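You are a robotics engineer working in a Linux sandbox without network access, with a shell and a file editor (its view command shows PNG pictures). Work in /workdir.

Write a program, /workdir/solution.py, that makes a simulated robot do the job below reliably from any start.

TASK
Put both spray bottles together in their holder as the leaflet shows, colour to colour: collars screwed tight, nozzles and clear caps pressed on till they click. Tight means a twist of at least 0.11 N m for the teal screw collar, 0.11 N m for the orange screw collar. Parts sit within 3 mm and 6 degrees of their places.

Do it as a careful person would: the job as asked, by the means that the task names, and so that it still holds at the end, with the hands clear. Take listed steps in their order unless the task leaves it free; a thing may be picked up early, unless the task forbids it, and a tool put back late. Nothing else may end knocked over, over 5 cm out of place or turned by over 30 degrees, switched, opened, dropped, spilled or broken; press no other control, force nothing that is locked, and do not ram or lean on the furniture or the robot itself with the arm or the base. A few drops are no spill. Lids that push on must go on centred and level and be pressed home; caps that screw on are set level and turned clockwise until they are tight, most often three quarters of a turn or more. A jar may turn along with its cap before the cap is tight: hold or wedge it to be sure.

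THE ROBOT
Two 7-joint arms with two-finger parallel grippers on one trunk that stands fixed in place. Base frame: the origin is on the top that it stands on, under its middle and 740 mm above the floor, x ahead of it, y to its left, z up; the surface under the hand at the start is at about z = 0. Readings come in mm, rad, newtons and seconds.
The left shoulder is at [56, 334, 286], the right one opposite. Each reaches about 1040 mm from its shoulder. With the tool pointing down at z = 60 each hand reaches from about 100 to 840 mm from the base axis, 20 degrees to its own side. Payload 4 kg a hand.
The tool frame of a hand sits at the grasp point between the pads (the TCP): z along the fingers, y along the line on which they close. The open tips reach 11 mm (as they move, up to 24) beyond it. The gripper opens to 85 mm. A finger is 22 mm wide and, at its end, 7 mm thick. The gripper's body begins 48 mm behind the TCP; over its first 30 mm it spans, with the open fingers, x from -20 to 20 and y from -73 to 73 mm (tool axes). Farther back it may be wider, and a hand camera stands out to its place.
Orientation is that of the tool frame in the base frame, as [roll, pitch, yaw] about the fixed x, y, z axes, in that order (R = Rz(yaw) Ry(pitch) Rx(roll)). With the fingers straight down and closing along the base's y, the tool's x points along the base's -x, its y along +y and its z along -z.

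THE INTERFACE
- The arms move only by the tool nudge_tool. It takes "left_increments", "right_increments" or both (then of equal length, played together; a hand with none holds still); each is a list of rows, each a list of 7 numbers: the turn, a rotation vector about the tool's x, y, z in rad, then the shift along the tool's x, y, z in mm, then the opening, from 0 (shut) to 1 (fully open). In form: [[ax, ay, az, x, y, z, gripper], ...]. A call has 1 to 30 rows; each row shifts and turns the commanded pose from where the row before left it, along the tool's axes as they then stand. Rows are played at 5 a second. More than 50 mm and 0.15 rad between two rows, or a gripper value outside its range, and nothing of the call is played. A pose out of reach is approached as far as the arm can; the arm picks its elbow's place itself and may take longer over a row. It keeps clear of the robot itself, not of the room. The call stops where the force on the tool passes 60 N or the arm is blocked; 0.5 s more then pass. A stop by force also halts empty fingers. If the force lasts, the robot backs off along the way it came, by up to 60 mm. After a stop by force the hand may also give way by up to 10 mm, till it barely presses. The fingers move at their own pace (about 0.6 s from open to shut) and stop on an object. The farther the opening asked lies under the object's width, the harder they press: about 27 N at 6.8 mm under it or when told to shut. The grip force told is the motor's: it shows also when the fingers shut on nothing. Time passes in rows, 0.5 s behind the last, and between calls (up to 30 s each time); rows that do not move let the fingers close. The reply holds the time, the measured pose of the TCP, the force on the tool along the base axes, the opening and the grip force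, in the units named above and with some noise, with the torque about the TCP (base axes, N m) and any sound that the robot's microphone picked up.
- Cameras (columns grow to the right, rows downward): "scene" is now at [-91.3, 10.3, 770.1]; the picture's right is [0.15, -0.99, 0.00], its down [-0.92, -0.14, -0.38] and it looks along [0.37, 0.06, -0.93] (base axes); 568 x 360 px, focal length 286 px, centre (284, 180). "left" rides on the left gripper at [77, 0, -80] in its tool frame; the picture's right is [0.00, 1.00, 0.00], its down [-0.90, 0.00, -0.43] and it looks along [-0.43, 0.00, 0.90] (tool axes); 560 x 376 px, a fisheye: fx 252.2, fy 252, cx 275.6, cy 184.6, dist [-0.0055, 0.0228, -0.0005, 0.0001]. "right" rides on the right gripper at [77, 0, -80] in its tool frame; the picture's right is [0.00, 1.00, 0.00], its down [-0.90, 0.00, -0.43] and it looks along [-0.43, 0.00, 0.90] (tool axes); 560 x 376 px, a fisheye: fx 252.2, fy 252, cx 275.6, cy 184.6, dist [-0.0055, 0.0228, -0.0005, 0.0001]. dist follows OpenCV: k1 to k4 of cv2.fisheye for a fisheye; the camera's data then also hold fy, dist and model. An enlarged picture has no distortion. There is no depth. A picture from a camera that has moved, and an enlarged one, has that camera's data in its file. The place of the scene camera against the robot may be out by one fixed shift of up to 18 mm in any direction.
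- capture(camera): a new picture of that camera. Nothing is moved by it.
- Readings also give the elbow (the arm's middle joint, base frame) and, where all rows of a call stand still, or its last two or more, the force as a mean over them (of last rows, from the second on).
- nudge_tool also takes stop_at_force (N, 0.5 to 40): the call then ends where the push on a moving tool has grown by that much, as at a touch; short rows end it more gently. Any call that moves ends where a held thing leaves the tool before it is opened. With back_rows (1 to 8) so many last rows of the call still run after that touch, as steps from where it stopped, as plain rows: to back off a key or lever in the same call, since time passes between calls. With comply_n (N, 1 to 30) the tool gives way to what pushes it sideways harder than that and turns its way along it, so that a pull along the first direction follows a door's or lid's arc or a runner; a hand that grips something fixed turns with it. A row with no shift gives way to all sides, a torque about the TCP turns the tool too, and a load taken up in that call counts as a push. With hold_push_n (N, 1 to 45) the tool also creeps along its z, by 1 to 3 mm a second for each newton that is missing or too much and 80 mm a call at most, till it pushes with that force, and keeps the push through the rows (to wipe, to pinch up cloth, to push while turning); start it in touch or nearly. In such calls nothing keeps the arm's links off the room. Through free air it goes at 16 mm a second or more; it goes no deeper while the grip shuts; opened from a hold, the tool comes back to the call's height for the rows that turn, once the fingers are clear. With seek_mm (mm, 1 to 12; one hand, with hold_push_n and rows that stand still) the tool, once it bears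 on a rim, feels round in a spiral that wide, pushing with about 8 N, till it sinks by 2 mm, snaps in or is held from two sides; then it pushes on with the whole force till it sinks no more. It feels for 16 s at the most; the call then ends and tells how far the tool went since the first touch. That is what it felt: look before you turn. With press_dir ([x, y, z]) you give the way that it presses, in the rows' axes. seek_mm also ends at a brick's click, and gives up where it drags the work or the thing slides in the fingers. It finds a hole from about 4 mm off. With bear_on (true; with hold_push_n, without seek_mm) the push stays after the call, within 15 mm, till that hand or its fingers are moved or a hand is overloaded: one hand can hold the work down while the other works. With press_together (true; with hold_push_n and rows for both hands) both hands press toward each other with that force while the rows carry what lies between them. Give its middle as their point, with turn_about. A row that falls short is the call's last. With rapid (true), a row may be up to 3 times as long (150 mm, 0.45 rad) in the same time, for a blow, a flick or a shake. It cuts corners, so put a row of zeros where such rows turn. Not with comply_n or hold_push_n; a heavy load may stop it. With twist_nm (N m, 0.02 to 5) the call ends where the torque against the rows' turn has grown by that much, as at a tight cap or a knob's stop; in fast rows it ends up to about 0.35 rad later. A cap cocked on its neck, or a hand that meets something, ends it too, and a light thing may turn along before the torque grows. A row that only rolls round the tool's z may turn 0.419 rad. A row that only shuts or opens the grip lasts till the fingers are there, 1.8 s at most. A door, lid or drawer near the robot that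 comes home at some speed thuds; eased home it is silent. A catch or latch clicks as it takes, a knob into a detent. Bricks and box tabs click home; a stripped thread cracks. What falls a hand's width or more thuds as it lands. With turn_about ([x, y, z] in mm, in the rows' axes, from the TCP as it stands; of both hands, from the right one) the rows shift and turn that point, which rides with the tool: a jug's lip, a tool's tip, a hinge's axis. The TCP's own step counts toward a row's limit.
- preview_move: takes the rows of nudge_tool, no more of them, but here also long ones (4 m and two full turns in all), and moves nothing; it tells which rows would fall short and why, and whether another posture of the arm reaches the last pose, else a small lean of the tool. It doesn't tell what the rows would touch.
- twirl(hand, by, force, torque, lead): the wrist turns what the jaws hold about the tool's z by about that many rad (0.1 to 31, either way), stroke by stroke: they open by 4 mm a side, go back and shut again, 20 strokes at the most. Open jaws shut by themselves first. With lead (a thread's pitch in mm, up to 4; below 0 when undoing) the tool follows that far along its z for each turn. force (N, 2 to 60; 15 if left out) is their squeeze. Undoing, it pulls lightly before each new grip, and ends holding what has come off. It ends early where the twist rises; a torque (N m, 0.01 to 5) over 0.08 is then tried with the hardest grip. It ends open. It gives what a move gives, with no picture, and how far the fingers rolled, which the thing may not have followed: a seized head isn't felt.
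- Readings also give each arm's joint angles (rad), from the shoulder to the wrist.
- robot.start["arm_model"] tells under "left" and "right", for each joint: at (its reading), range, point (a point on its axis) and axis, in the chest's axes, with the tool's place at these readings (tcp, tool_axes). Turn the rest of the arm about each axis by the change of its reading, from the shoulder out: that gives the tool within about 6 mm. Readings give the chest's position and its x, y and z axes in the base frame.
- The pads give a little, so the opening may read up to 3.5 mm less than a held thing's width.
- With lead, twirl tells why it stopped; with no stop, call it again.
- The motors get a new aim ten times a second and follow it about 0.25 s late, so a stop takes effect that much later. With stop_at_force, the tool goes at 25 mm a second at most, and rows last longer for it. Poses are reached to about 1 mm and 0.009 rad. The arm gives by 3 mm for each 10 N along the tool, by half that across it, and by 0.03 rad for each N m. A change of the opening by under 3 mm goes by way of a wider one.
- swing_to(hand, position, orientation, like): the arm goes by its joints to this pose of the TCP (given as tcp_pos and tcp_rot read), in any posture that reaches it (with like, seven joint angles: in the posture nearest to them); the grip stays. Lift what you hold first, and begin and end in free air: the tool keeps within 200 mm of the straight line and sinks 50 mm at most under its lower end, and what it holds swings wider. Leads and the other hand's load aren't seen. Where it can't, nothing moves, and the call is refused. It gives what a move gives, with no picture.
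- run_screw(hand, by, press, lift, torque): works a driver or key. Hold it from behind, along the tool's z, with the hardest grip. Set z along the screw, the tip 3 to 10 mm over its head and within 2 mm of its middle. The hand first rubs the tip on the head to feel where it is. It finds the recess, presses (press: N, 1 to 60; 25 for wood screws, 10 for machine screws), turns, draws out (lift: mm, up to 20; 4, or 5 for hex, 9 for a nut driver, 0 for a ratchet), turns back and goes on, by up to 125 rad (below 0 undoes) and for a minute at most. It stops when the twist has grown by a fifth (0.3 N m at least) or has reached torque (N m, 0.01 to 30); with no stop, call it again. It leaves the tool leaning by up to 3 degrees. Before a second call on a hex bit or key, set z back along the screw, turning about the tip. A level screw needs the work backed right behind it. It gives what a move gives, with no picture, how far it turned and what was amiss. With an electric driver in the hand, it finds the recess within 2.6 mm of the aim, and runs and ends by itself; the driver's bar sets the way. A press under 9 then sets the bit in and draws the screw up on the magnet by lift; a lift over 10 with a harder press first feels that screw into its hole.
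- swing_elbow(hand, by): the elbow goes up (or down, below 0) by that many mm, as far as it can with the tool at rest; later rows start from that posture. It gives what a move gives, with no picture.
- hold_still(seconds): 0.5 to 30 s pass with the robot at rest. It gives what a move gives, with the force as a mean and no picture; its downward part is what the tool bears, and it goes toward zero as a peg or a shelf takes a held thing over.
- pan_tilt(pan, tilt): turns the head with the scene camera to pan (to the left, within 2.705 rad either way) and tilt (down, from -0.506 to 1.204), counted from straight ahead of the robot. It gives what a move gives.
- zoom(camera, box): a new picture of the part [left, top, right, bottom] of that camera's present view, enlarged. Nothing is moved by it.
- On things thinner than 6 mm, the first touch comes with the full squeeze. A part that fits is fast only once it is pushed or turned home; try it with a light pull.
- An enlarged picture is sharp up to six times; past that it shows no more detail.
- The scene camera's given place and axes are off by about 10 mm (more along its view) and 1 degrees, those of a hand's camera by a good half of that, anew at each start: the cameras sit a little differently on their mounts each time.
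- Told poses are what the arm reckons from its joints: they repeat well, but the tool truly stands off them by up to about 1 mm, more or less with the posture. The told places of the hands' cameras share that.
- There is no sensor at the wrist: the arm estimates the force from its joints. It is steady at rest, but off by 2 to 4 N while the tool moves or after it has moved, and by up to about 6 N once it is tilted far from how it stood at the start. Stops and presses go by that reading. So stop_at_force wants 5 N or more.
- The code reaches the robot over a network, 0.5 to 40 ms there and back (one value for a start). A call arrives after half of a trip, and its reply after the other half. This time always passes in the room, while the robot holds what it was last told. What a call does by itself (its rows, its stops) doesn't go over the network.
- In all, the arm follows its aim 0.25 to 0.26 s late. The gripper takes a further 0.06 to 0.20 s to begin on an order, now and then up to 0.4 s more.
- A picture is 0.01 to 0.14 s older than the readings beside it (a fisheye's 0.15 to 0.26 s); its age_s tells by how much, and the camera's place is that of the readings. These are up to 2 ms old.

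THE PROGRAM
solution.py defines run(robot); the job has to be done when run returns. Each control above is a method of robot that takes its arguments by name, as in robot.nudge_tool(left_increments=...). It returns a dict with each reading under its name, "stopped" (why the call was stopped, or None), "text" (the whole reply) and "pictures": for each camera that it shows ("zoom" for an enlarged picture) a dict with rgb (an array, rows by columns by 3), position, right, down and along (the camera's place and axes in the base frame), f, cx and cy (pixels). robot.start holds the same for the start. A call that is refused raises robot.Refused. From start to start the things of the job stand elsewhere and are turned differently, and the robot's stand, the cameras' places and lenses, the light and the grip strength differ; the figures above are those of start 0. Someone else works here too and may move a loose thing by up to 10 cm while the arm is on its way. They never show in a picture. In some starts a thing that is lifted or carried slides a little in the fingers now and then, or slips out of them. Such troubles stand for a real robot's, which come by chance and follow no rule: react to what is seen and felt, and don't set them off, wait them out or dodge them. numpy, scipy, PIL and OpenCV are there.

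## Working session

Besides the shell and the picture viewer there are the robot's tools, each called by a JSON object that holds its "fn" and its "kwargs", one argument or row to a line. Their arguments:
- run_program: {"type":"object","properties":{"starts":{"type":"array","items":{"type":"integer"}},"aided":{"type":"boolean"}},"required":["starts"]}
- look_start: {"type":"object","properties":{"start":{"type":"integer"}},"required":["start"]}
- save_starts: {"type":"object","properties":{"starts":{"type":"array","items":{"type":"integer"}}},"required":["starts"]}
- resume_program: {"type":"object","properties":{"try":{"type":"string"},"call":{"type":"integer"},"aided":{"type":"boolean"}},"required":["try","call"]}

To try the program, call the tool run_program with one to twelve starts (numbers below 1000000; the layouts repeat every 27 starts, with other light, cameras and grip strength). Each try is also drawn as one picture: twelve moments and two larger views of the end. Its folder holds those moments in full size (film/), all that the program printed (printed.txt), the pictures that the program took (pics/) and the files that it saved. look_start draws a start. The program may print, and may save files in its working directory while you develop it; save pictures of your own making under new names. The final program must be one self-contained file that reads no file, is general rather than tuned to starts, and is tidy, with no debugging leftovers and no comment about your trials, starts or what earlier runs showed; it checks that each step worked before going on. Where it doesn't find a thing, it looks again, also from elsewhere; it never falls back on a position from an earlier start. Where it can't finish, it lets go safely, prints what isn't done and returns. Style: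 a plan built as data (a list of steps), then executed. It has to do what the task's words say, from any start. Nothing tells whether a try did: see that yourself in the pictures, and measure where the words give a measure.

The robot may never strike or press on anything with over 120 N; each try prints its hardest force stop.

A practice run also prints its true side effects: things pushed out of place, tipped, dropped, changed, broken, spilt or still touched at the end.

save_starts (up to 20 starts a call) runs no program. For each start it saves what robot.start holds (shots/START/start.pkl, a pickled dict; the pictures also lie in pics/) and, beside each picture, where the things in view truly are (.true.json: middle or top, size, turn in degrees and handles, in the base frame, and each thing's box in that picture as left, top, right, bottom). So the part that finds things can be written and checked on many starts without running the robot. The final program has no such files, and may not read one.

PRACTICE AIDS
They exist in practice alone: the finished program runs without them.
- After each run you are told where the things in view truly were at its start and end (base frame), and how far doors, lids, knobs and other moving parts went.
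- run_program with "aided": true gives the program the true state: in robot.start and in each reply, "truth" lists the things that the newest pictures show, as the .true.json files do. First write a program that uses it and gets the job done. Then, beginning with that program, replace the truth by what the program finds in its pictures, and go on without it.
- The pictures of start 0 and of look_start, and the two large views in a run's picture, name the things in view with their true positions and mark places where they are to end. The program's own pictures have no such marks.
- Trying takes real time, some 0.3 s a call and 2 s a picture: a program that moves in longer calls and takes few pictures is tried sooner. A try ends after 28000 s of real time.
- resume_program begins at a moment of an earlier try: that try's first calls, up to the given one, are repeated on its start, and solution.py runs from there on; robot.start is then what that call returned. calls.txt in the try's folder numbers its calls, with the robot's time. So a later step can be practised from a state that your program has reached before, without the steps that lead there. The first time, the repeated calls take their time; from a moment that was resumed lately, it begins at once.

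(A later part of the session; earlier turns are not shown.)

```bash
cd /workdir && cat src/d_scene.py src/f_grasp.py; cat dev/dbg.py; cat lg.sh; ls dev runs
```

```text
# ---------------------------------------------------------------- the work place

BOARD_TOP, HOLDER_TOP, STAND_TOP = 9.0, 37.0, 101.0
CLEAR_HEIGHT = 180.0


@dataclass(eq=False)
class Thing:
    """A part and its pose. One that sits on a stand or on a bottle shows only above the height perch."""
    kind: Kind
    pose: Pose
    merit: float = 1.0
    perch: float = 0.0
    stack: str = ""

    def shows(self, points):
        return points[:, 2] > self.perch - 0.5 if self.perch else np.ones(len(points), bool)


class Frame:
    """Axes set by the holder's two rings: ahead, across to the left, and up."""

    def __init__(self, rings):
        across = unit(rings[0] - rings[1])
        across = across * np.sign(across[1])
        self.axes = np.array([np.cross(across, UP), across, UP]).T
        self.origin = rings.mean(0) * [1, 1, 0]

    def point(self, ahead, across, z):
        return self.origin + self.axes @ [ahead, across, z]

    def measure(self, points):
        return np.moveaxis((points - self.origin) @ self.axes, -1, 0)


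class Scene:
    """The board with its pump stands, the holder, and what has been seen on and round them."""

    def __init__(self, rings):
        self.board = self.holder = Frame(rings)
        self.rings = dict(zip(COLOURS, rings))
        self.stands = [self.board.point(75, side * 250, STAND_TOP) for side in (1, -1)]
        self.loose = [Thing(PUMPS, PUMP.standing(stand, STAND_TOP - 88), 1, STAND_TOP) for stand in self.stands]
        self.built, self.shunned = [], []

    def place_holder(self, rings):
        """Notes where the holder is now; what stands in it has gone along."""
        for colour, ring in zip(COLOURS, rings):
            for thing in self.built:
                if thing.stack == colour:
                    thing.pose.middle += ring - self.rings[colour]
            self.rings[colour] = ring
        self.holder = Frame(rings)

    def ground(self, points, margin=0.0):
        """The height of the table, the board or the holder under these points, or within margin of them."""
        level = 0.0
        for frame, middle, deep, wide, top in ((self.board, 75, 155, 360, BOARD_TOP), (self.holder, 0, 43, 96, 19),
                                               (self.holder, 0, 33, 86, HOLDER_TOP)):
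            ahead, across, _ = frame.measure(points)
            level = np.where((np.abs(ahead - middle) < deep + margin) & (np.abs(across) < wide + margin), top, level)
        return level

    def within(self, points):
        """Which points are in front of the leaflet, off the wall and away from the robot's own columns."""
        ahead, across, z = self.board.measure(points)
        free = (across > -590) & ((ahead < 240 + 0.2 * z) | (np.abs(across) > 330) | (z > 290))
        for column, radius in (((60, 330), 50), ((60, -330), 50), ((0, 0), 62)):
            free &= gap(points, column) > radius
        return free

    def room(self, points, margin, but=()):
        """How high the lowest of these points stays over whatever is under it or within margin of that."""
        level = self.ground(points, margin)
        for stand in self.stands:
            distance = gap(points, stand) - margin
            level = np.maximum(level, np.where(distance < 10, STAND_TOP, np.where(distance < 17, 16, 0)))
        for thing in self.loose + self.built:
            if thing in but:
                continue
            shape, pose = thing.kind.shape, thing.pose
            lean = np.linalg.norm(pose.axis[:2])
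            way = heading(np.degrees(np.arctan2(pose.axis[1], pose.axis[0])))
            along, aside = np.abs((points - pose.middle) @ np.array([way, [-way[1], way[0], 0]]).T).T
            beyond = np.maximum(along - shape.height / 2 * lean, 0) / (shape.radius * abs(pose.axis[2]) + margin + 0.01)
            under = np.hypot(beyond, aside / (shape.radius + margin)) < 1
            level = np.maximum(level, under * (pose.middle[2] + shape.drop(-pose.axis)))
        return (points[:, 2] - level).min()

    def open_places(self):
        """Places on the board, those with the most space round them first."""
        places = np.array([self.board.point(ahead, across, BOARD_TOP)
                           for ahead in range(-30, 151, 20) for across in range(-210, 211, 20)])
        edge = [self.holder.point(ahead, across, 0) for ahead in (-40, 40) for across in range(-90, 91, 30)]
        space = [gap(places, point) for point in edge + self.shunned] + [gap(places, stand) - 35 for stand in self.stands]
        space += [gap(places, thing.pose.middle) - thing.kind.shape.height / 2 for thing in self.loose]
        space = np.min(space, axis=0) * (self.ground(places) == BOARD_TOP)
        return places[np.argsort(-np.minimum(space, 75) + 0.05 * gap(places, self.board.origin))][:(space > 30).sum()]

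    def scan(self, view, kinds=KINDS):
        """Notes the loose parts that a picture shows. Bigger parts come first and claim their pixels."""
        claimed = np.zeros(view.rgb.shape[:2], bool)
        known = [(RING, Pose(ring, UP)) for ring in self.rings.values()]
        known += [(PUMP_TOP, PUMP_TOP.standing(stand, STAND_TOP)) for stand in self.stands]
        for shape, pose in known + [(thing.kind.shape, thing.pose) for thing in self.built]:
            claimed |= view.cover(shape, pose, 2)
        found = []
        for kind in kinds:
            for pixel in spots(view, kind)[:12]:
                column, row = pixel.astype(int)
                point = view.on_level(pixel, 15)
                if claimed[row, column] or point[0] < 0 or not self.within(point):
                    continue
                pose = lies(kind, view, pixel, self.ground)[0]
                merit = pose.score * contrast(kind, pose, view)
                if merit > 0.2 and pose.score > 0.4:
                    found.append(Thing(kind, pose, merit))
                    claimed |= view.cover(kind.shape, pose, 1)
        for thing in found:
            self.note(thing)
        return found

    def note(self, thing):
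        """Adds a loose part, in place of an earlier sighting of it."""
        self.forget(thing)
        self.loose.append(thing)

    def forget(self, thing):
        self.loose = [other for other in self.loose if other.kind is not thing.kind
                      or gap(other.pose.middle, thing.pose.middle) > 6 + thing.kind.shape.radius]


def find_rings(views):
    """The holder's two rings in pictures of the table, as (view, place) for each colour; None if they are not there."""
    found = {colour: [] for colour in COLOURS}
    for colour, candidates in found.items():
        for view in views:
            for pixel in spots(view, Kind("ring", RING, colour), 0.05)[:8]:
                ring = ring_edges(view, view.on_level(pixel, HOLDER_TOP), 26)[0]
                if ring.score > 0.45:
                    candidates.append((view, ring))
    pairs = [(a, b) for a in found["teal"] for b in found["orange"] if abs(gap(a[1].middle, b[1].middle) - 90) < 8]
    best = max(pairs, key=lambda pair: pair[0][1].score + pair[1][1].score, default=None)
    return best and [(view, ring.middle) for view, ring in best]


def sight(view, k, place, reach):
    """One ring in one picture, as calibrate takes it; an empty list if it does not show."""
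    ring, pixels, radii = ring_edges(view, place, reach)
    return [(view, k, pixels, radii)] if ring.score > 0.45 else []


# ---------------------------------------------------------------- choosing grasps

PITCHES = (0, 10, -10, 20, -20, 30, -30, 38, -38, 45, -45, 52, -52)
SET_DOWN, TO_LIE = 50.0, 150.0


@dataclass
class Grasp:
    arm: Arm
    position: np.ndarray
    axes: np.ndarray
    opening: float
    width: float
    cost: float


def lean(held):
    """The pitch of the tool at which a held part is upright."""
    return np.degrees(np.arctan2(held.axis[0], -held.axis[2]))


def fit_to_mount(load):
    """Whether a part that is held like this can go straight onto the stack."""
    return angle(load.pose.axis, -UP) < (60 if load.kind is PUMPS else 7)


def ways_down(load, width):
    """How the hand can set a part down, best first, as (cost, pitch, the TCP's height over the ground).

    It is best left upright, else lying, and must neither fall far nor topple."""
    shape, held = load.kind.shape, load.pose
    hand = hand_points(width + 12, width)
    steady = 0 if shape is PUMP else 0.35 * np.degrees(np.arctan2(2 * shape.radius, shape.height))
    level = [round(lean(held) + quarter) for quarter in (-180, -90, 0, 90, 180)]
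    ways = []
    for pitch in [pitch for pitch in level if abs(pitch) < 60] + list(range(-60, 61, 6)):
        axes = tool_axes(0, pitch)
        tilt = angle(axes @ held.axis, UP)
        quarters = round(tilt / 90)
        off = abs(tilt - 90 * quarters)
        if off < (18 if quarters == 1 else steady):
            touching = shape.drop(axes @ held.axis) - axes[2] @ held.middle
            fall = max(1.5 - (hand @ axes[2]).min() - touching, 0)
            if fall < (6.5 if shape.height < 50 else 1):
                ways.append((TO_LIE * quarters + 3 * fall + off + 0.1 * abs(pitch), pitch, touching + fall))
    return sorted(ways)


def approaches(thing):
    """The ways in which the tool may be turned to grip a part, as (cost, axes, width, heights on the part to aim at)."""
    kind, pose = thing.kind, thing.pose
    along_band = np.linspace(kind.band[0] + 3, kind.band[1] + 1, 5)
    if abs(pose.axis[2]) > 0.5:
        frame = upright(pose.axis * np.sign(pose.axis[2]))
        heights = [kind.tips + 11] if pose.axis[2] > 0 else along_band - 4
        return [(0.6 * abs(pitch), frame @ tool_axes(yaw, pitch), kind.width, heights)
                for yaw in range(0, 360, 15) for pitch in PITCHES]
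    yaw = np.degrees(np.arctan2(pose.axis[1], pose.axis[0]))
    ways = [(0.3 * abs(pitch), tool_axes(yaw + flip, pitch), kind.width, along_band)
            for flip in (0, 180) for pitch in PITCHES]
    if kind.shape.height < 50:
        ways += [(20 + 0.3 * abs(pitch), tool_axes(yaw + flip, pitch), kind.shape.height, [kind.shape.height / 2])
                 for flip in (90, 270) for pitch in PITCHES[:7]]
    return ways


def between_pads(kind, held, width):
    """How many mm of the part's flank, or of its end past the middle, the pads get hold of."""
    if abs(held.axis[1]) > 0.7:
        contact = held.middle + UP * np.arange(-2, 8, 0.5)[:, None]
    else:
        contact = held.middle + held.axis * (np.arange(*kind.band, 0.5) + 0.25 - kind.shape.height / 2)[:, None]
    back = fingertips(width) - contact[:, 2]
    return 0.5 * ((np.abs(contact[:, 0]) < 10) & (back > 0) & (back < 37)).sum()


def choose_grasp(scene, arms, thing, failed=()):
    """The grasp with which a part gets onto the stack soonest and with the most room; None if there is none."""
    kind, pose = thing.kind, thing.pose
    options = []
    for arm, (cost, axes, width, heights) in product(arms, approaches(thing)):
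        cost += 0.04 * angle(axes[:, 0], heading(arm.outward(pose.middle))) + 0.02 * gap(pose.middle, arm.shoulder)
        cost += 5 * arm.parked + 40 * sum(angle(axes[:, 0], tried[:, 0]) < 20 for tried in failed)
        options.append((cost, arm, axes, width, heights))
    best = None
    for least, arm, axes, width, heights in sorted(options, key=lambda option: option[0]):
        direct = fit_to_mount(Thing(kind, Pose(pose.middle, axes.T @ pose.axis)))
        least += 0 if direct else SET_DOWN
        for height, aside in product(heights, (0, 5, -5)):
            if best and least + 2 * abs(aside) >= best.cost:
                continue
            aimed = pose.middle + pose.axis * (height - kind.shape.height / 2) + axes @ [aside, 0, 11 - fingertips(width)]
            if not arm.reaches(scene, aimed + 5 * UP, axes):
                continue
            for spare, margin, narrow in ((17, 8, 0), (12, 4, 10), (7, 1.5, 25)):
                hand = aimed + hand_points(width + spare, width) @ axes.T
                position = aimed + UP * max(1.5 - scene.room(hand, margin, [thing]), 0)
                load = Thing(kind, pose.into(position, axes))
                hold = between_pads(kind, load.pose, width)
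                if hold < 5.5:
                    continue
                ways = [(0,)] if direct else ways_down(load, width)
                cost = least + 2 * abs(aside) + narrow + 4 * max(9 - hold, 0) + (ways[0][0] if ways else np.inf)
                cost += direct * 2 * (position - aimed)[2]
                if cost < (best.cost if best else np.inf):
                    best = Grasp(arm, position, axes, width + spare, width, cost)
    return best


def choose_stand(scene, arm):
    """A free stand for a held pump: the tool's position and axes, and the pump in it. None if there is no such."""
    taken = scene.shunned + [thing.pose.middle for thing in scene.loose if thing.perch]
    for stand, rel in product(scene.stands, (0, 60, -60, 120, -120)):
        if arm.load.kind is PUMPS and fit_to_mount(arm.load) and all(gap(stand, place) > 20 for place in taken):
            thing = Thing(PUMPS, PUMP.standing(stand, STAND_TOP - 88), 2.0, STAND_TOP)
            axes = tool_axes(arm.outward(stand) + rel, round(lean(arm.load.pose)))
            position = thing.pose.middle - axes @ arm.load.pose.middle
            if arm.reaches(scene, position, axes, arm.load):
                return position, axes, thing
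    return None


def choose_resting_place(scene, arms, arm):
    """Where to set a held part down so that it can be gripped better: the tool's position and axes, and the part."""
    shape = arm.load.kind.shape
    hand = hand_points(arm.load_width + 14, arm.load_width)
    places = scene.open_places()
    for cost, pitch, height in ways_down(arm.load, arm.load_width)[:4]:
        best, tried = None, 0
        for place, rel in product(places[:40:2], (0, 45, -45, 90, -90, 135, -135, 180)):
            axes = tool_axes(arm.outward(place) + rel, pitch)
            position = place + UP * height - axes @ arm.load.pose.middle * [1, 1, 0]
            if not arm.reaches(scene, position, axes, arm.load) or scene.room(position + hand @ axes.T, 10) < 1.4:
                continue
            axis = axes @ arm.load.pose.axis
            axis = np.sign(axis[2]) * UP if abs(axis[2]) > 0.7 else unit(axis * [1, 1, 0])
            thing = Thing(arm.load.kind, Pose(place + UP * shape.drop(axis), axis), 2.0)
            if scene.room(thing.pose.middle + np.outer([-0.5, 0, 0.5], axis * [1, 1, 0]) * shape.height, 25) < 0:
                continue
            after = choose_grasp(scene, arms, thing)
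            tried += 1
            if after and (not best or after.cost < best[0]):
                best = after.cost, position, axes, thing
            if best and (best[0] < max(cost, TO_LIE) or tried > 6):
                return best[1:]
        if best:
            return best[1:]
    raise Trouble(f"there is no room to set the {arm.load.kind.name} down")




# ======== development logging (not part of the final program)
import sys, builtins, time, pickle, traceback, os
np.set_printoptions(precision=2, suppress=True, linewidth=200)
_LOG = open('log.txt', 'w'); _S = {'t': 0, 'n': 0, 'truth': {}, 'pic': 0, 'real': time.time(), 'looks': []}
def _log(*a): builtins.print('%6.1f #%d' % (_S['t'], _S['n']), *a, file=_LOG, flush=True)
def print(*a): builtins.print(*[str(x)[:110] for x in a]); _log('PRINT', *a)
def _f(x):
    if isinstance(x, Pose): return 'Pose(%s t%.1f h%.0f s%.2f)' % (x.middle, x.tilt, np.degrees(np.arctan2(x.axis[1], x.axis[0])), x.score)
    if isinstance(x, Thing): return '%s %s m%.2f' % (x.kind.name, _f(x.pose), x.merit)
    if isinstance(x, Arm): return x.name
    if isinstance(x, Kind): return x.name
    if isinstance(x, Top): return 'Top%.1f' % (x.foot + x.shape.height / 2)
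    if isinstance(x, Grasp): return 'Grasp(%s %s x%s z%s o%.0f c%.0f)' % (x.arm.name, x.position, x.axes[:, 0], x.axes[:, 2], x.opening, x.cost)
    if isinstance(x, (Seat, Job, Scene, View, Shape)): return ''
    if isinstance(x, (list, tuple)): return '[' + ' '.join(_f(y) for y in x) + ']'
    return str(x).replace('\n', '')
def _tr(name):
    w = name.split()[-1]
    return ' '.join('T(%s t%s)' % (t['centre'], t.get('tilt')) for t in _S['last'] if w in t['name'] and 'holder' not in t['name'] and 'leaflet' not in t['name'])
def _wrap(owner, name, show=lambda a, r: _f(r), before=None):
    f = owner[name] if isinstance(owner, dict) else getattr(owner, name)
    def g(*a, **k):
        b = before(a) if before else ''
        r = f(*a, **k); _log(name, b, show(a, r)); return r
    if isinstance(owner, dict): owner[name] = g
    else: setattr(owner, name, g)
_wrap(Job, 'inspect', lambda a, r: _f(r) + ' ' + _tr(a[1].kind.name), lambda a: _f(a[1]) + ' ->')
_wrap(Job, 'look_at_stack', lambda a, r: ' '.join(map(_f, a[1:4])) + ' ' + _f(r) + ' ' + ' '.join(_tr(n) for n in ('bottle', 'tube', 'collar', 'nozzle', 'cap')))
_wrap(Job, 'look_at_load', lambda a, r: _f(a[1].load.pose) + ' world ' + _f(a[1].load_pose()) + _tr(a[1].load.kind.name.replace('pump', 'tube')), lambda a: _f(a[1].load.pose) + ' ->')
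_wrap(Job, 'insert'); _wrap(Job, 'push_on'); _wrap(Job, 'tune', lambda a, r: _f([a[1].mount, r]))
_wrap(Job, 'survey', lambda a, r: _f(a[0].scene.loose)); _wrap(Job, 'get_ready', lambda a, r: _f(a[0].scene.loose))
_wrap(globals(), 'choose_grasp'); _wrap(globals(), 'choose_resting_place', lambda a, r: _f([r[0], r[1][:, 2], r[2]]))
_fit = fit
def fit(shape, guess, views, play, *a, **k):
    r = _fit(shape, guess, views, play, *a, **k)
    if traceback.extract_stack(limit=2)[0].name in ('pick', 'steady'): _log('lastlook', _f(r), 'shift', r.middle - guess.middle)
    return r
_pin = Job.pinpoint
def _pinpoint(shape, guess, views, shows, *a, **k):
    r = _pin(shape, guess, views, shows, *a, **k)
    fr = sys._getframe(2)
    if fr.f_code.co_name == 'insert':
        top = fr.f_locals['seat'].result
        q = _pin(top.shape, top.shape.standing(guess.middle, top.foot), views, lambda p: p[:, 2] > top.perch - .5, (0, 3, 7), (2, 2, 3, .05, .05, .05))
        _log('absent', _f(top), _f(q))
    return r
Job.pinpoint = staticmethod(_pinpoint)
_cal = calibrate
def calibrate(*a):
    r = _cal(*a); _log('calibrate', len(a[0]), r[0][:3], r[0][3:] * 1000, 'miss %.2f' % r[2]); return r
_attempt = attempt
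def attempt(job, text, action, tries=5):
    _log('=== STEP', text, 'real %.0f' % (time.time() - _S['real']))
    if os.environ.get('X') is None and job.scene: pickle.dump((text, job.head_mount, [a.mount for a in job.arms], np.array(list(job.scene.rings.values())), [(t.kind.name, t.pose.middle, t.pose.axis, t.merit, t.perch) for t in job.scene.loose], [(t.kind.name, t.pose.middle, t.pose.axis, t.merit, t.perch, t.stack) for t in job.scene.built]), open('state_%d.pkl' % _S['n'], 'wb'))
    return _attempt(job, text, action, tries)
class _Robot:
    def __init__(s, robot): s.r = robot; s.start = robot.start; s.Refused = robot.Refused
    def __getattr__(s, name):
        def f(**k):
            _S['n'] += 1
            r = getattr(s.r, name)(**k); _S['t'] = r.get('time_s', _S['t']); _S['last'] = r.get('truth', [])
            for t in _S['last']:
                seen = _S['truth'].setdefault(t['name'], []); c = np.array(t['centre'])
                if c[2] < 60 and all(np.linalg.norm(c - o) > 4 for o in seen):
                    if _S['n'] > 12: _log('NEWPOS', t['name'], c, t.get('tilt'), t.get('yaw'))
                    seen.append(c)
            extra = [l[:200] for l in r['text'].split('\n') if l and not l.startswith(('time_s', 'left_', 'right_', 'chest', 'head pan', 'left joints', 'right joints'))]
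            h = k.get('hand') or ('left' if 'left_increments' in k else 'right')
            if name == 'zoom':
                z = r['pictures']['zoom']; _S['looks'].append((_S['n'], k['camera'], {q: v for q, v in z.items() if q != 'rgb'}))
            if name in ('nudge_tool', 'swing_to'):
                rows = k.get(h + '_increments', [[0]]); key = (h, 'w')
                if extra or len(k) > 1 and name == 'nudge_tool' or (len(rows) == 1 and name == 'nudge_tool' and _S.get(key) != rows[0][-1]):
                    _log('  ', h, np.array(r[h + '_tcp_pos']), 'F', r[h + '_wrist_force'], 'w', r[h + '_width'], 'g', r[h + '_grip_force'], {q: v for q, v in k.items() if 'incr' not in q and name == 'nudge_tool'} or '', extra or '')
                if name == 'nudge_tool': _S[key] = rows[0][-1]
            return r
        return f
_run = run
def run(robot):
    try: _run(_Robot(robot))
    finally:
        _log('END real %.0f' % (time.time() - _S['real'])); pickle.dump(_S['looks'], open('looks.pkl', 'wb'))
#!/bin/bash
# compact log: lg.sh RUN from to
sed -E 's/ ?T\(\[[^)]*\)//g; s/Pose//g; s/ +/ /g; s/\[ /[/g; s/ \]/]/g; s/the force on the tool changed by as much as was asked.*/FORCE/; s/stop_at_force/saf/' /workdir/runs/$1/log.txt | sed -n "${2:-1},${3:-9999}p" | cut -c1-${4:-190}
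dev:
cal1.py
cal2.py
dbg.py
e1.py
e10.py
e11.py
e12.py
e13.py
e2.py
e3.py
e4.py
e5.py
e6.py
e7.py
e8.py
e9.py
kin0.py
lib0.py
mkres.py
pics.py
t0.py
t1.py
t10.py
t11.py
t12.py
t2.py
t3.py
t4.py
t5.py
t6.py
t7.py
t8.py
t9.py

runs:
003_start0
004_start1
005_start1
006_start1
007_start1
008_start1
009_start1
010_start1
011_start1
012_start1
013_start1
014_start0
014_start10
014_start23
014_start7
016_start13
016_start15
016_start17
016_start25
016_start7
017_start1
018_start1
019_start1
020_start1
021_start1
022_start0
022_start2
022_start3
022_start4
022_start5
022_start6
022_start7
022_start8
023_start3
024_start3
025_start3
026_start3
027_start7
028_start7
```

{"fn": "run_program", "kwargs": {
  "starts": [3,5,7],
  "aided": true
}}

```text
start 3: the program ran to its end; ended at 1318 s after 880 calls; force stops 0; side effects: none; picture: runs/029_start3/film.png
truly, at the start (base frame, mm): teal spray bottle middle [409.0, 70.0, 58.0], turned -136.0 degrees; pump with dip tube middle [315.0, -155.0, 68.0], turned -90.0 degrees; orange spray bottle middle [393.0, 166.0, 58.0], turned 158.0 degrees; pump with dip tube middle [315.0, 345.0, 68.0], turned -90.0 degrees; teal screw collar middle [185.0, 347.0, 20.0], turned 24.0 degrees; black spray nozzle middle [364.0, -85.0, 16.0], turned 28.0 degrees; clear dust cap middle [218.0, -310.0, 15.0], turned -75.0 degrees; orange screw collar middle [255.0, -100.0, 20.0], turned -164.0 degrees; black spray nozzle middle [359.0, 314.0, 16.0], turned -63.0 degrees; clear dust cap middle [241.0, 322.0, 24.0], turned -129.0 degrees; spray project board middle [315.0, 95.0, 51.0], turned -90.0 degrees; bottle holder middle [240.0, 95.0, 23.0], turned -90.0 degrees; spray bottle leaflet middle [603.0, 130.0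, 133.0], turned -85.0 degrees; orange sock middle [529.0, 562.0, 4.0], its own corners (two of the hem, then the upper outer ends) [[388.0, 599.0, 5.0], [521.0, 496.0, 5.0], [681.0, 569.0, 6.0], [654.0, 619.0, 7.0]], the middle of its top edge [501.0, 567.0, 1.0], 100% lying open; orange sock middle [529.0, 650.0, 4.0], its own corners (two of the hem, then the upper outer ends) [[388.0, 687.0, 5.0], [521.0, 584.0, 5.0], [681.0, 657.0, 6.0], [654.0, 707.0, 7.0]], the middle of its top edge [501.0, 655.0, 1.0], 100% lying open; teal tea towel middle [257.0, 607.0, 9.0], its own corners [[155.0, 729.0, 1.0], [166.0, 485.0, 1.0], [346.0, 482.0, 2.0], [357.0, 727.0, 1.0]], 53% lying open
truly, at the end (base frame, mm): teal spray bottle middle [241.0, 140.0, 64.0], turned -62.0 degrees; pump with dip tube middle [241.0, 49.0, 80.0], turned -11.0 degrees; orange spray bottle middle [241.0, 50.0, 64.0], turned 177.0 degrees; pump with dip tube middle [241.0, 140.0, 80.0], turned -88.0 degrees; teal screw collar middle [241.0, 140.0, 113.0], turned 145.0 degrees; black spray nozzle middle [241.0, 49.0, 135.0], turned 97.0 degrees; clear dust cap middle [218.0, -310.0, 15.0], turned -75.0 degrees; orange screw collar middle [241.0, 50.0, 112.0], turned 64.0 degrees; black spray nozzle middle [241.0, 140.0, 135.0], turned -63.0 degrees; clear dust cap middle [241.0, 140.0, 133.0], turned -116.0 degrees; teal tea towel middle [257.0, 607.0, 9.0], its own corners [[155.0, 729.0, 1.0], [166.0, 485.0, 1.0], [346.0, 482.0, 2.0], [357.0, 727.0, 1.0]], 53% lying open
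set the teal collar on the teal bottle: the teal collar is no longer where it was
press a cap onto the teal bottle: the right arm fell short (stopped in row 4 (right hand): the arm was blocked
press a cap onto the teal bottle: the right arm fell short (stopped in row 4 (right hand): the arm was blocked
press a cap onto the orange bottle: the right arm fell short (stopped in row 4 (right hand): the arm was block
press a cap onto the orange bottle: the right arm fell short (stopped in row 4 (right hand): the arm was block
press a cap onto the orange bottle: the right arm fell short (stopped in row 4 (right hand): the arm was block
press a cap onto the orange bottle: the right arm fell short (stopped in row 4 (right hand): the arm was block
press a cap onto the orange bottle: the right arm fell short (stopped in row 4 (right hand): the arm was block
Not done: press a cap onto the orange bottle

start 5: the program ran to its end; ended at 1080 s after 726 calls; force stops 0; side effects: none; picture: runs/029_start5/film.png
truly, at the start (base frame, mm): teal spray bottle middle [218.0, -145.0, 58.0], turned 166.0 degrees; pump with dip tube middle [365.0, -305.0, 68.0], turned -90.0 degrees; orange spray bottle middle [368.0, -137.0, 58.0], turned -62.0 degrees; pump with dip tube middle [365.0, 195.0, 68.0], turned -90.0 degrees; teal screw collar middle [217.0, 177.0, 20.0], turned 153.0 degrees; black spray nozzle middle [264.0, -349.0, 16.0], turned 14.0 degrees; clear dust cap middle [437.0, -129.0, 24.0], turned 11.0 degrees; orange screw collar middle [372.0, -8.0, 20.0], turned -179.0 degrees; black spray nozzle middle [127.0, 95.0, 7.0], turned -56.0 degrees; clear dust cap middle [344.0, 259.0, 24.0], turned 168.0 degrees; spray bottle leaflet middle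 [652.0, -125.0, 133.0], turned -90.0 degrees; spray project board middle [365.0, -55.0, 51.0], turned -90.0 degrees; bottle holder middle [290.0, -55.0, 23.0], turned -90.0 degrees; orange sock middle [579.0, 412.0, 4.0], its own corners (two of the hem, then the upper outer ends) [[438.0, 449.0, 5.0], [571.0, 346.0, 5.0], [731.0, 419.0, 6.0], [704.0, 469.0, 7.0]], the middle of its top edge [551.0, 417.0, 1.0], 100% lying open; teal tea towel middle [307.0, 457.0, 9.0], its own corners [[205.0, 579.0, 1.0], [216.0, 335.0, 1.0], [396.0, 332.0, 2.0], [407.0, 577.0, 1.0]], 53% lying open
truly, at the end (base frame, mm): teal spray bottle middle [290.0, -9.0, 64.0], turned -136.0 degrees; pump with dip tube middle [290.0, -100.0, 80.0], turned -6.0 degrees; orange spray bottle middle [291.0, -100.0, 64.0], turned -6.0 degrees; pump with dip tube middle [290.0, -9.0, 80.0], turned -68.0 degrees; teal screw collar middle [290.0, -9.0, 113.0], turned 53.0 degrees; black spray nozzle middle [290.0, -9.0, 135.0], turned 116.0 degrees; clear dust cap middle [290.0, -9.0, 133.0], turned 84.0 degrees; orange screw collar middle [291.0, -100.0, 112.0], turned -35.0 degrees; black spray nozzle middle [290.0, -100.0, 135.0], turned -12.0 degrees; clear dust cap middle [291.0, -100.0, 133.0], turned -178.0 degrees; teal tea towel middle [307.0, 457.0, 9.0], its own corners [[205.0, 579.0, 1.0], [216.0, 335.0, 1.0], [396.0, 332.0, 2.0], [407.0, 577.0, 1.0]], 53% lying open
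Both spray bottles are put together.

start 7: the program ran to its end; ended at 1227 s after 825 calls; force stops 0; side effects: none; picture: runs/029_start7/film.png
truly, at the start (base frame, mm): teal spray bottle middle [447.0, -10.0, 58.0], turned 166.0 degrees; pump with dip tube middle [365.0, -255.0, 68.0], turned -90.0 degrees; orange spray bottle middle [408.0, 71.0, 58.0], turned 174.0 degrees; pump with dip tube middle [365.0, 245.0, 68.0], turned -90.0 degrees; teal screw collar middle [444.0, -119.0, 20.0], turned -135.0 degrees; black spray nozzle middle [286.0, -376.0, 7.0], turned -4.0 degrees; clear dust cap middle [316.0, -132.0, 24.0], turned 44.0 degrees; orange screw collar middle [424.0, -446.0, 11.0], turned 135.0 degrees; black spray nozzle middle [415.0, 273.0, 16.0], turned -99.0 degrees; clear dust cap middle [400.0, 339.0, 24.0], turned 134.0 degrees; spray project board middle [365.0, -5.0, 51.0], turned -90.0 degrees; bottle holder middle [290.0, -5.0, 23.0], turned -90.0 degrees; spray bottle leaflet middle [667.0, 33.0, 133.0], turned -91.0 degrees; teal tea towel middle [306.0, 507.0, 9.0], its own corners [[204.0, 629.0, 1.0], [216.0, 385.0, 1.0], [396.0, 382.0, 2.0], [406.0, 627.0, 1.0]], 53% lying open; orange sock middle [579.0, 462.0, 4.0], its own corners (two of the hem, then the upper outer ends) [[438.0, 499.0, 5.0], [571.0, 397.0, 5.0], [731.0, 469.0, 6.0], [704.0, 520.0, 7.0]], the middle of its top edge [550.0, 467.0, 1.0], 100% lying open
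truly, at the end (base frame, mm): teal spray bottle middle [290.0, 40.0, 64.0], turned -136.0 degrees; pump with dip tube middle [290.0, -50.0, 80.0], turned -3.0 degrees; orange spray bottle middle [290.0, -50.0, 64.0], turned -131.0 degrees; pump with dip tube middle [290.0, 41.0, 80.0], turned -82.0 degrees; teal screw collar middle [290.0, 40.0, 113.0], turned 84.0 degrees; black spray nozzle middle [290.0, -50.0, 135.0], turned -113.0 degrees; clear dust cap middle [290.0, 40.0, 133.0], turned -164.0 degrees; orange screw collar middle [290.0, -50.0, 113.0], turned 36.0 degrees; black spray nozzle middle [290.0, 41.0, 135.0], turned -79.0 degrees; clear dust cap middle [290.0, -50.0, 133.0], turned 127.0 degrees; teal tea towel middle [306.0, 507.0, 9.0], its own corners [[204.0, 629.0, 1.0], [216.0, 385.0, 1.0], [396.0, 382.0, 2.0], [406.0, 627.0, 1.0]], 53% lying open
press a cap onto the orange bottle: the cap has turned in the fingers
Both spray bottles are put together.
```

```bash
cd /workdir && ./lg.sh 029_start3 | grep -v "^ *[0-9.]* #[0-9]* *\(left\|right\) \[" | cut -c1-170 | head -150
```

```text
 0.0 #0 === STEP find the holder and the parts real 0
 30.7 #20 calibrate 6 [-1.67 -1.03 -6.55] [-12.86 -3.02 -0.19] miss 0.08
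 38.4 #29 calibrate 11 [-1.94 -1.04 -6.48] [-12.83 -2.21 0.2] miss 0.08
 38.4 #29 tune [[-1.94 -1.04 -6.48 -0.01 -0. 0.] [[240.86 138.73 37.] [241. 48.69 37.]]]
 59.7 #41 calibrate 6 [-7.7 2.8 0.16] [-1.52 -5.86 -3.29] miss 0.11
 67.5 #50 calibrate 11 [-7.22 1.73 0.2] [-5.03 -7.26 -4.26] miss 0.09
 67.5 #50 tune [[-7.22 1.73 0.2 -0.01 -0.01 -0.] [[239.83 139.35 37.] [239.96 49.35 37.]]]
 67.5 #50 calibrate 2 [1.45 -7.2 5.84] [-2.13 -2.11 -18.09] miss 0.23
 67.5 #50 get_ready [pump ([315.5 344.03 68.] t0.0 h0 s0.00) m1.00 pump ([316.36 -155.97 68.] t0.0 h0 s0.00) m1.00 cap ([217.81 -310.1 15.14] t1.4 h170 s0.52) m0.41 teal 
 67.5 #50 === STEP stand the teal bottle in the teal ring real 115
 91.2 #58 inspect teal bottle ([409.77 69.4 57.71] t0.7 h168 s0.65) m0.41 -> teal bottle ([408.85 69.08 58.] t0.0 h-33 s0.74) m1.00
 91.2 #58 choose_grasp Grasp(right [408.85 69.08 88.] x[0.71 0.71 -0.] z[-0. 0. -1.] o51 c11)
 97.0 #62 lastlook ([408.9 69.39 58.] t0.0 h-27 s0.70) shift [0.05 0.31 -0.]
 111.3 #73 look_at_stack right teal Top37.0 ([239.77 139.19 36.17] t0.2 h76 s0.94)
 111.3 #74 look_at_load ([-0.36 0. 29.7] t180.0 h0 s0.70) -> ([-0.41 -0.1 30.17] t179.9 h112 s0.68) world ([240.12 138.84 229.03] t0.1 h73 s0.68)
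 116.2 #77 insert False
 127.0 #86 look_at_stack right teal Top64.0 ([240.12 139.54 63.72] t0.2 h130 s0.76)
 127.0 #86 === STEP stand the orange bottle in the orange ring real 200
 142.1 #94 inspect orange bottle ([392.56 165.13 57.3] t0.1 h-106 s0.72) m0.50 -> orange bottle ([393.88 164.72 58.] t0.0 h-38 s0.77) m1.00
 142.1 #94 choose_grasp Grasp(left [393.88 164.72 88.] x[0.87 -0.5 -0.] z[-0. 0. -1.] o51 c8)
 146.9 #96 NEWPOS orange sock [529. 562. 4.] None None
 147.8 #98 lastlook ([393.9 164.65 58.] t0.0 h5 s0.78) shift [0.02 -0.08 -0.]
 162.5 #109 look_at_stack left orange Top37.0 ([240.63 48.76 37.05] t0.0 h-124 s0.93)
 162.5 #110 look_at_load ([0.09 0. 29.7] t179.9 h-0 s0.78) -> ([0.08 0.2 29.11] t179.2 h0 s0.52) world ([240.04 49.15 229.89] t0.8 h-1 s0.52)
 167.5 #113 insert False
 178.3 #122 look_at_stack left orange Top64.0 ([240.45 48.78 63.41] t0.4 h-52 s0.79)
 178.3 #122 === STEP put a pump into the teal bottle real 281
 182.4 #123 NEWPOS orange sock [529. 650. 4.] None None
 189.0 #129 inspect pump ([315.5 344.03 68.] t0.0 h0 s0.00) m1.00 -> pump ([315.58 344.1 67.44] t0.3 h-46 s0.66) m1.00
 189.0 #129 choose_grasp Grasp(left [315.81 343.86 128.43] x[1. 0. -0.] z[-0. 0. -1.] o29 c5)
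 193.5 #133 lastlook ([315.54 343.97 67.44] t0.3 h-46 s0.63) shift [-0.04 -0.14 -0.]
 208.3 #145 look_at_stack left teal Top64.0 ([240.85 139.39 63.09] t0.2 h-2 s0.80)
 208.3 #146 look_at_load ([0.13 0. 61.46] t180.0 h-0 s0.63) -> ([0.12 0.18 61.21] t179.2 h7 s0.41) world ([240.02 139.43 234.89] t0.8 h-10 s0.41)
 216.1 #149 insert False
 226.3 #158 look_at_stack left teal Top124.0 ([239.95 138.58 123.16] t1.0 h-102 s0.70)
 226.3 #158 === STEP centre the pump on the teal bottle real 359
 234.5 #164 look_at_stack left teal Top124.0 ([239.99 138.33 123.5] t0.0 h-131 s0.76)
 243.8 #172 === STEP put a pump into the orange bottle real 382
 258.7 #181 inspect pump ([316.36 -155.97 68.] t0.0 h0 s0.00) m1.00 -> pump ([314.72 -155.73 67.92] t0.2 h84 s0.75) m1.00
 258.7 #181 choose_grasp Grasp(right [314.75 -155.47 128.92] x[0.87 0.5 -0.] z[-0. -0. -1.] o29 c6)
 264.1 #185 lastlook ([314.92 -155.47 67.92] t0.2 h84 s0.70) shift [0.2 0.26 -0.]
 278.5 #197 look_at_stack right orange Top64.0 ([239.15 48.69 62.92] t0.2 h64 s0.76)
 278.5 #198 look_at_load ([-0.33 0. 60.98] t180.0 h-180 s0.70) -> ([-0.34 -0.1 60.93] t179.8 h-165 s0.46) world ([240.31 49.12 234.67] t0.3 h-59 s0.46)
 286.0 #201 insert False
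 296.4 #210 look_at_stack right orange Top124.0 ([239.17 48.56 123.92] t0.1 h82 s0.82)
 296.4 #210 === STEP centre the pump on the orange bottle real 462
 304.2 #216 look_at_stack right orange Top124.0 ([239.23 48.4 123.42] t0.2 h109 s0.78)
 312.6 #224 === STEP set the teal collar on the teal bottle real 486
 326.4 #233 inspect teal collar ([185.94 345.58 19.77] t0.5 h-1 s0.73) m0.47 -> teal collar ([186.23 345.85 20.] t0.0 h71 s0.74) m1.00
 326.4 #233 choose_grasp Grasp(left [192.4 347.5 37.08] x[0.84 0.22 -0.5] z[-0.48 -0.13 -0.87] o45 c75)
 330.7 #235 NEWPOS teal screw collar [218. 377. 20.] 1 19.0
 331.6 #236 NEWPOS teal screw collar [244. 400. 20.] 0 21.0
 331.6 #237 lastlook ([186.86 346.1 20.] t0.0 h65 s0.05) shift [0.63 0.25 -0.]
 331.6 #237 PRINT set the teal collar on the teal bottle: the teal collar is no longer where it was
 340.3 #244 look_at_stack left teal Top120.0 ([247.59 139.78 119.92] t1.7 h-177 s0.16)
 348.6 #250 look_at_stack left teal Top120.0 ([234.04 135.45 120.33] t1.3 h47 s0.21)
 358.0 #257 inspect teal collar ([186.23 345.85 20.] t0.0 h71 s0.74) m1.00 -> teal collar ([244.43 399.1 20.] t0.0 h123 s0.81) m1.00
 358.0 #257 choose_grasp Grasp(left [246.57 399.68 35.82] x[0.95 0.25 -0.17] z[-0.17 -0.04 -0.98] o45 c61)
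 362.9 #261 lastlook ([244.74 399.27 20.] t0.0 h150 s0.68) shift [0.31 0.17 0.]
 370.7 #268 look_at_load ([0.23 0. 15.9] t170.0 h180 s0.68) -> ([0.11 -0.04 15.75] t170.0 h-180 s0.37) world ([244.36 399.58 191.07] t0.0 h-99 s0.37)
 370.7 #268 choose_grasp Grasp(left [370.91 104.12 35.27] x[0.87 -0.5 0.] z[-0. -0. -1.] o45 c8)
 370.7 #268 choose_resting_place [[373.01 102.54 35.82] [-0.14 0.1 -0.98] teal collar ([370.91 104.12 20.] t0.0 h0 s0.00) m2.00]
 375.9 #270 NEWPOS teal screw collar [370. 105. 33.] 1 -30.0
 378.7 #272 NEWPOS teal screw collar [371. 104. 21.] 1 -30.0
 390.4 #282 inspect teal collar ([370.91 104.12 20.] t0.0 h0 s0.00) m2.00 -> teal collar ([371.64 103.28 20.] t0.0 h-3 s0.78) m1.00
 390.4 #282 choose_grasp Grasp(left [371.64 103.28 35.27] x[0.87 -0.5 -0.] z[-0. 0. -1.] o45 c8)
 396.9 #286 lastlook ([371.76 103.26 20.] t0.0 h-4 s0.73) shift [0.12 -0.02 0.]
 411.6 #297 look_at_stack left teal Top124.0 ([241.05 139.36 123.29] t0.0 h-112 s0.75)
 411.6 #298 look_at_load ([0.59 0. 15.1] t179.9 h0 s0.73) -> ([0.57 0.1 14.39] t179.6 h-0 s0.40) world ([240.31 139.56 191.61] t0.6 h-6 s0.40)
 435.7 #319 insert False
 444.5 #328 look_at_stack left teal Top120.0 ([241.24 139.06 119.71] t0.6 h7 s0.69)
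 444.5 #328 === STEP screw the teal collar tight real 685
 451.7 #332 lastlook ([240.46 138.88 64.05] t0.0 h-46 s0.40) shift [0.63 -0.47 0.05]
 463.4 #340 look_at_stack right teal Top120.0 ([240.38 138.62 118.89] t1.6 h67 s0.70)
 578.7 #409 look_at_stack left teal Top112.5 ([241.35 138.26 112.57] t3.2 h132 s0.59)
 578.7 #409 === STEP set the orange collar on the orange bottle real 1044
 593.5 #417 inspect orange collar ([254.49 -100.58 19.72] t1.6 h87 s0.62) m0.53 -> orange collar ([254.8 -100.54 20.] t0.0 h20 s0.72) m1.00
 593.5 #417 choose_grasp Grasp(right [254.8 -100.54 35.27] x[0.97 0.26 -0.] z[-0. -0. -1.] o45 c7)
 600.1 #421 lastlook ([255.11 -100.85 20.] t0.0 h20 s0.71) shift [0.31 -0.31 0.]
 611.8 #432 look_at_stack right orange Top124.0 ([239.51 48.48 123.33] t0.1 h80 s0.78)
 611.8 #433 look_at_load ([0.34 0. 15.6] t179.8 h180 s0.71) -> ([0.27 -0.06 14.3] t178.2 h0 s0.64) world ([239.6 49.93 191.81] t1.7 h111 s0.64)
 616.9 #436 insert False
 627.7 #445 look_at_stack right orange Top120.0 ([238.93 49.4 119.59] t0.7 h48 s0.69)
 627.7 #445 === STEP screw the orange collar tight real 1107
 634.9 #449 lastlook ([239.25 49.25 63.98] t0.0 h138 s0.37) shift [-0.71 -0.1 -0.02]
 648.1 #457 look_at_stack left orange Top120.0 ([240.13 49.2 119.76] t1.4 h129 s0.64)
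 835.7 #571 look_at_stack right orange Top112.5 ([240.87 49.98 112.74] t2.2 h-127 s0.57)
 835.7 #571 === STEP press a nozzle onto the teal bottle real 1776
 851.1 #579 inspect nozzle ([359.65 312.93 15.18] t3.2 h-19 s0.83) m0.78 -> nozzle ([360.03 312.88 15.5] t0.0 h170 s0.86) m1.00
 851.1 #579 choose_grasp Grasp(left [360.03 312.88 35.5] x[1. 0. 0.] z[0. -0. -1.] o32 c6)
 857.0 #583 lastlook ([360.24 312.92 15.5] t0.0 h169 s0.88) shift [0.21 0.04 -0.]
 870.6 #594 look_at_stack left teal Top124.0 ([241.67 140.12 123.26] t0.1 h-75 s0.77)
 870.6 #595 look_at_load ([-0.08 0. 19.8] t179.8 h-180 s0.88) -> ([-0.09 0.12 18.87] t178.9 h180 s0.35) world ([239.89 139.67 186.73] t1.3 h-178 s0.35)
 875.1 #598 insert True
 883.8 #607 look_at_stack left teal Top134.5 ([241.81 138.57 134.] t0.3 h2 s0.83)
 883.8 #607 === STEP press a nozzle onto the orange bottle real 1840
 893.5 #614 inspect nozzle ([364.58 -86.84 17.25] t20.0 h140 s0.67) m0.60 -> nozzle ([364.8 -86.19 15.5] t0.0 h110 s0.80) m1.00
 893.5 #614 choose_grasp Grasp(left [364.8 -86.19 35.5] x[0.26 -0.97 0.] z[0. -0. -1.] o32 c11)
 899.8 #618 lastlook ([365.13 -86.46 15.5] t0.0 h116 s0.87) shift [0.33 -0.26 -0.]
 911.7 #629 look_at_stack left orange Top124.0 ([241.91 49.46 123.7] t0.1 h-85 s0.76)
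 911.7 #630 look_at_load ([0.4 0. 19.9] t180.0 h-180 s0.87) -> ([0.4 0.42 18.73] t178.7 h180 s0.75) world ([240.1 49.14 187.67] t1.2 h174 s0.75)
 916.3 #633 insert True
 927.0 #642 look_at_stack left orange Top134.5 ([241.94 48.35 134.21] t0.9 h86 s0.87)
 927.0 #642 === STEP press a cap onto the teal bottle real 1906
 939.8 #648 PRINT press a cap onto the teal bottle: the right arm fell short (stopped in row 4 (right hand): the arm was blocked (upper arm on something outside); the com
 952.7 #656 look_at_stack left teal Top132.5 ([247.37 135.46 139.27] t0.4 h-104 s0.15)
 960.3 #662 look_at_stack left teal Top132.5 ([239.85 139.65 139.64] t0.8 h-103 s0.18)
 966.0 #671 survey [nozzle ([318.97 -104.8 16.41] t88.4 h55 s0.44) m0.28 nozzle ([208.67 195.68 16.43] t91.6 h-110 s0.59) m0.38 nozzle ([213.79 218.05 16.57] t89.7 h62 s0
 989.2 #676 PRINT press a cap onto the teal bottle: the right arm fell short (stopped in row 4 (right hand): the arm was blocked (upper arm on something outside); the com
1001.6 #684 look_at_stack left teal Top132.5 ([247.32 135.36 138.93] t0.6 h-133 s0.16)
1010.0 #690 look_at_stack left teal Top132.5 ([239.87 139.5 139.54] t1.3 h-101 s0.19)
1019.7 #697 inspect cap ([240.71 320.67 24.17] t1.8 h174 s0.49) m0.31 -> cap ([241.93 320.97 24.] t0.0 h-178 s0.52) m1.00
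1019.7 #697 choose_grasp Grasp(left [246.23 319.82 43.22] x[0.91 -0.24 -0.34] z[-0.33 0.09 -0.94] o42 c69)
1026.0 #701 lastlook ([241.56 321.35 24.] t0.0 h165 s0.61) shift [-0.38 0.38 0.01]
1033.1 #708 look_at_load ([2.3 0. 19.7] t160.0 h-180 s0.61) -> ([2.1 0.42 18.91] t160.0 h-180 s0.66) world ([240.75 321.18 195.71] t0.1 h-92 s0.66)
1033.1 #708 choose_grasp Grasp(left [370.91 104.12 44.] x[0.87 -0.5 0.] z[-0. -0. -1.] o42 c8)
1033.1 #708 choose_resting_place [[374.8 101.82 42.49] [-0.28 0.2 -0.94] cap ([370.91 104.12 24.] t0.0 h0 s0.00) m2.00]
1037.2 #710 NEWPOS clear dust cap [371. 105. 36.] 0 -150.0
1040.1 #712 NEWPOS clear dust cap [371. 105. 24.] 0 -150.0
1051.1 #722 inspect cap ([370.91 104.12 24.] t0.0 h0 s0.00) m2.00 -> cap ([372.14 103.16 24.] t0.0 h138 s0.56) m1.00
1051.1 #722 choose_grasp Grasp(left [372.14 103.16 44.] x[0.87 -0.5 0.] z[0. -0. -1.] o42 c8)
1057.2 #726 lastlook ([372.22 103.14 24.] t0.0 h125 s0.63) shift [0.09 -0.03 0.]
1071.3 #737 look_at_stack left teal Top112.5 ([241.71 137.5 113.49] t0.1 h166 s0.45)
1071.3 #738 look_at_load ([0.07 0. 20.7] t179.9 h0 s0.63) -> ([0.1 0.31 19.26] t179.3 h5 s0.64) world ([240.06 138.73 196.24] t0.6 h19 s0.64)
1083.1 #747 insert True
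1091.8 #756 look_at_stack left teal Top132.5 ([241.82 138.85 132.25] t0.6 h7 s0.78)
1091.8 #756 === STEP press a cap onto the orange bottle real 2132
1097.7 #765 survey [nozzle ([318.97 -104.8 16.41] t88.4 h55 s0.44) m0.28 nozzle ([208.67 195.68 16.43] t91.6 h-110 s0.59) m0.38 nozzle ([213.79 218.05 16.57] t89.7 h62 s0
1121.7 #770 PRINT press a cap onto the orange bottle: the right arm fell short (stopped in row 4 (right hand): the arm was blocked (upper arm on something outside); the c
1128.7 #777 look_at_stack right orange Top132.5 ([240.18 49.47 140.14] t0.2 h62 s0.26)
1137.6 #783 look_at_stack right orange Top132.5 ([243.83 42.32 131.56] t0.4 h-12 s0.28)
1142.7 #792 survey [nozzle ([318.97 -104.8 16.41] t88.4 h55 s0.44) m0.28 nozzle ([208.67 195.68 16.43] t91.6 h-110 s0.59) m0.38 nozzle ([213.79 218.05 16.57] t89.7 h62 s0
1163.4 #797 PRINT press a cap onto the orange bottle: the right arm fell short (stopped in row 4 (right hand): the arm was blocked (upper arm on something outside); the c
1170.4 #804 look_at_stack right orange Top132.5 ([240.11 49.77 140.03] t0.3 h53 s0.27)
1179.4 #810 look_at_stack right orange Top132.5 ([244.12 42.27 131.7] t0.5 h35 s0.28)
1184.6 #819 survey [nozzle ([318.97 -104.8 16.41] t88.4 h55 s0.44) m0.28 nozzle ([208.67 195.68 16.43] t91.6 h-110 s0.59) m0.38 nozzle ([213.79 218.05 16.57] t89.7 h62 s0
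1212.7 #824 PRINT press a cap onto the orange bottle: the right arm fell short (stopped in row 4 (right hand): the arm was blocked (upper arm on something outside); the c
1219.8 #831 look_at_stack right orange Top132.5 ([239.98 49.61 139.95] t0.1 h176 s0.28)
1228.8 #837 look_at_stack right orange Top132.5 ([244.04 42.26 131.84] t0.8 h-18 s0.29)
1234.0 #846 survey [nozzle ([318.97 -104.8 16.41] t88.4 h55 s0.44) m0.28 nozzle ([208.67 195.68 16.43] t91.6 h-110 s0.59) m0.38 nozzle ([213.79 218.05 16.57] t89.7 h62 s0
1264.0 #851 PRINT press a cap onto the orange bottle: the right arm fell short (stopped in row 4 (right hand): the arm was blocked (upper arm on something outside); the c
1271.1 #858 look_at_stack right orange Top132.5 ([240.06 49.41 139.51] t0.8 h109 s0.27)
1280.1 #864 look_at_stack right orange Top132.5 ([239.95 49.2 139.59] t1.0 h-2 s0.28)
1285.3 #873 survey [nozzle ([318.97 -104.8 16.41] t88.4 h55 s0.44) m0.28 nozzle ([208.67 195.68 16.43] t91.6 h-110 s0.59) m0.38 nozzle ([213.79 218.05 16.57] t89.7 h62 s0
1314.0 #878 PRINT press a cap onto the orange bottle: the right arm fell short (stopped in row 4 (right hand): the arm was blocked (upper arm on something outside); the c
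1314.0 #878 === STEP clear the hands real 2455
1317.9 #880 PRINT Not done: press a cap onto the orange bottle
1317.9 #880 END real 2458
```

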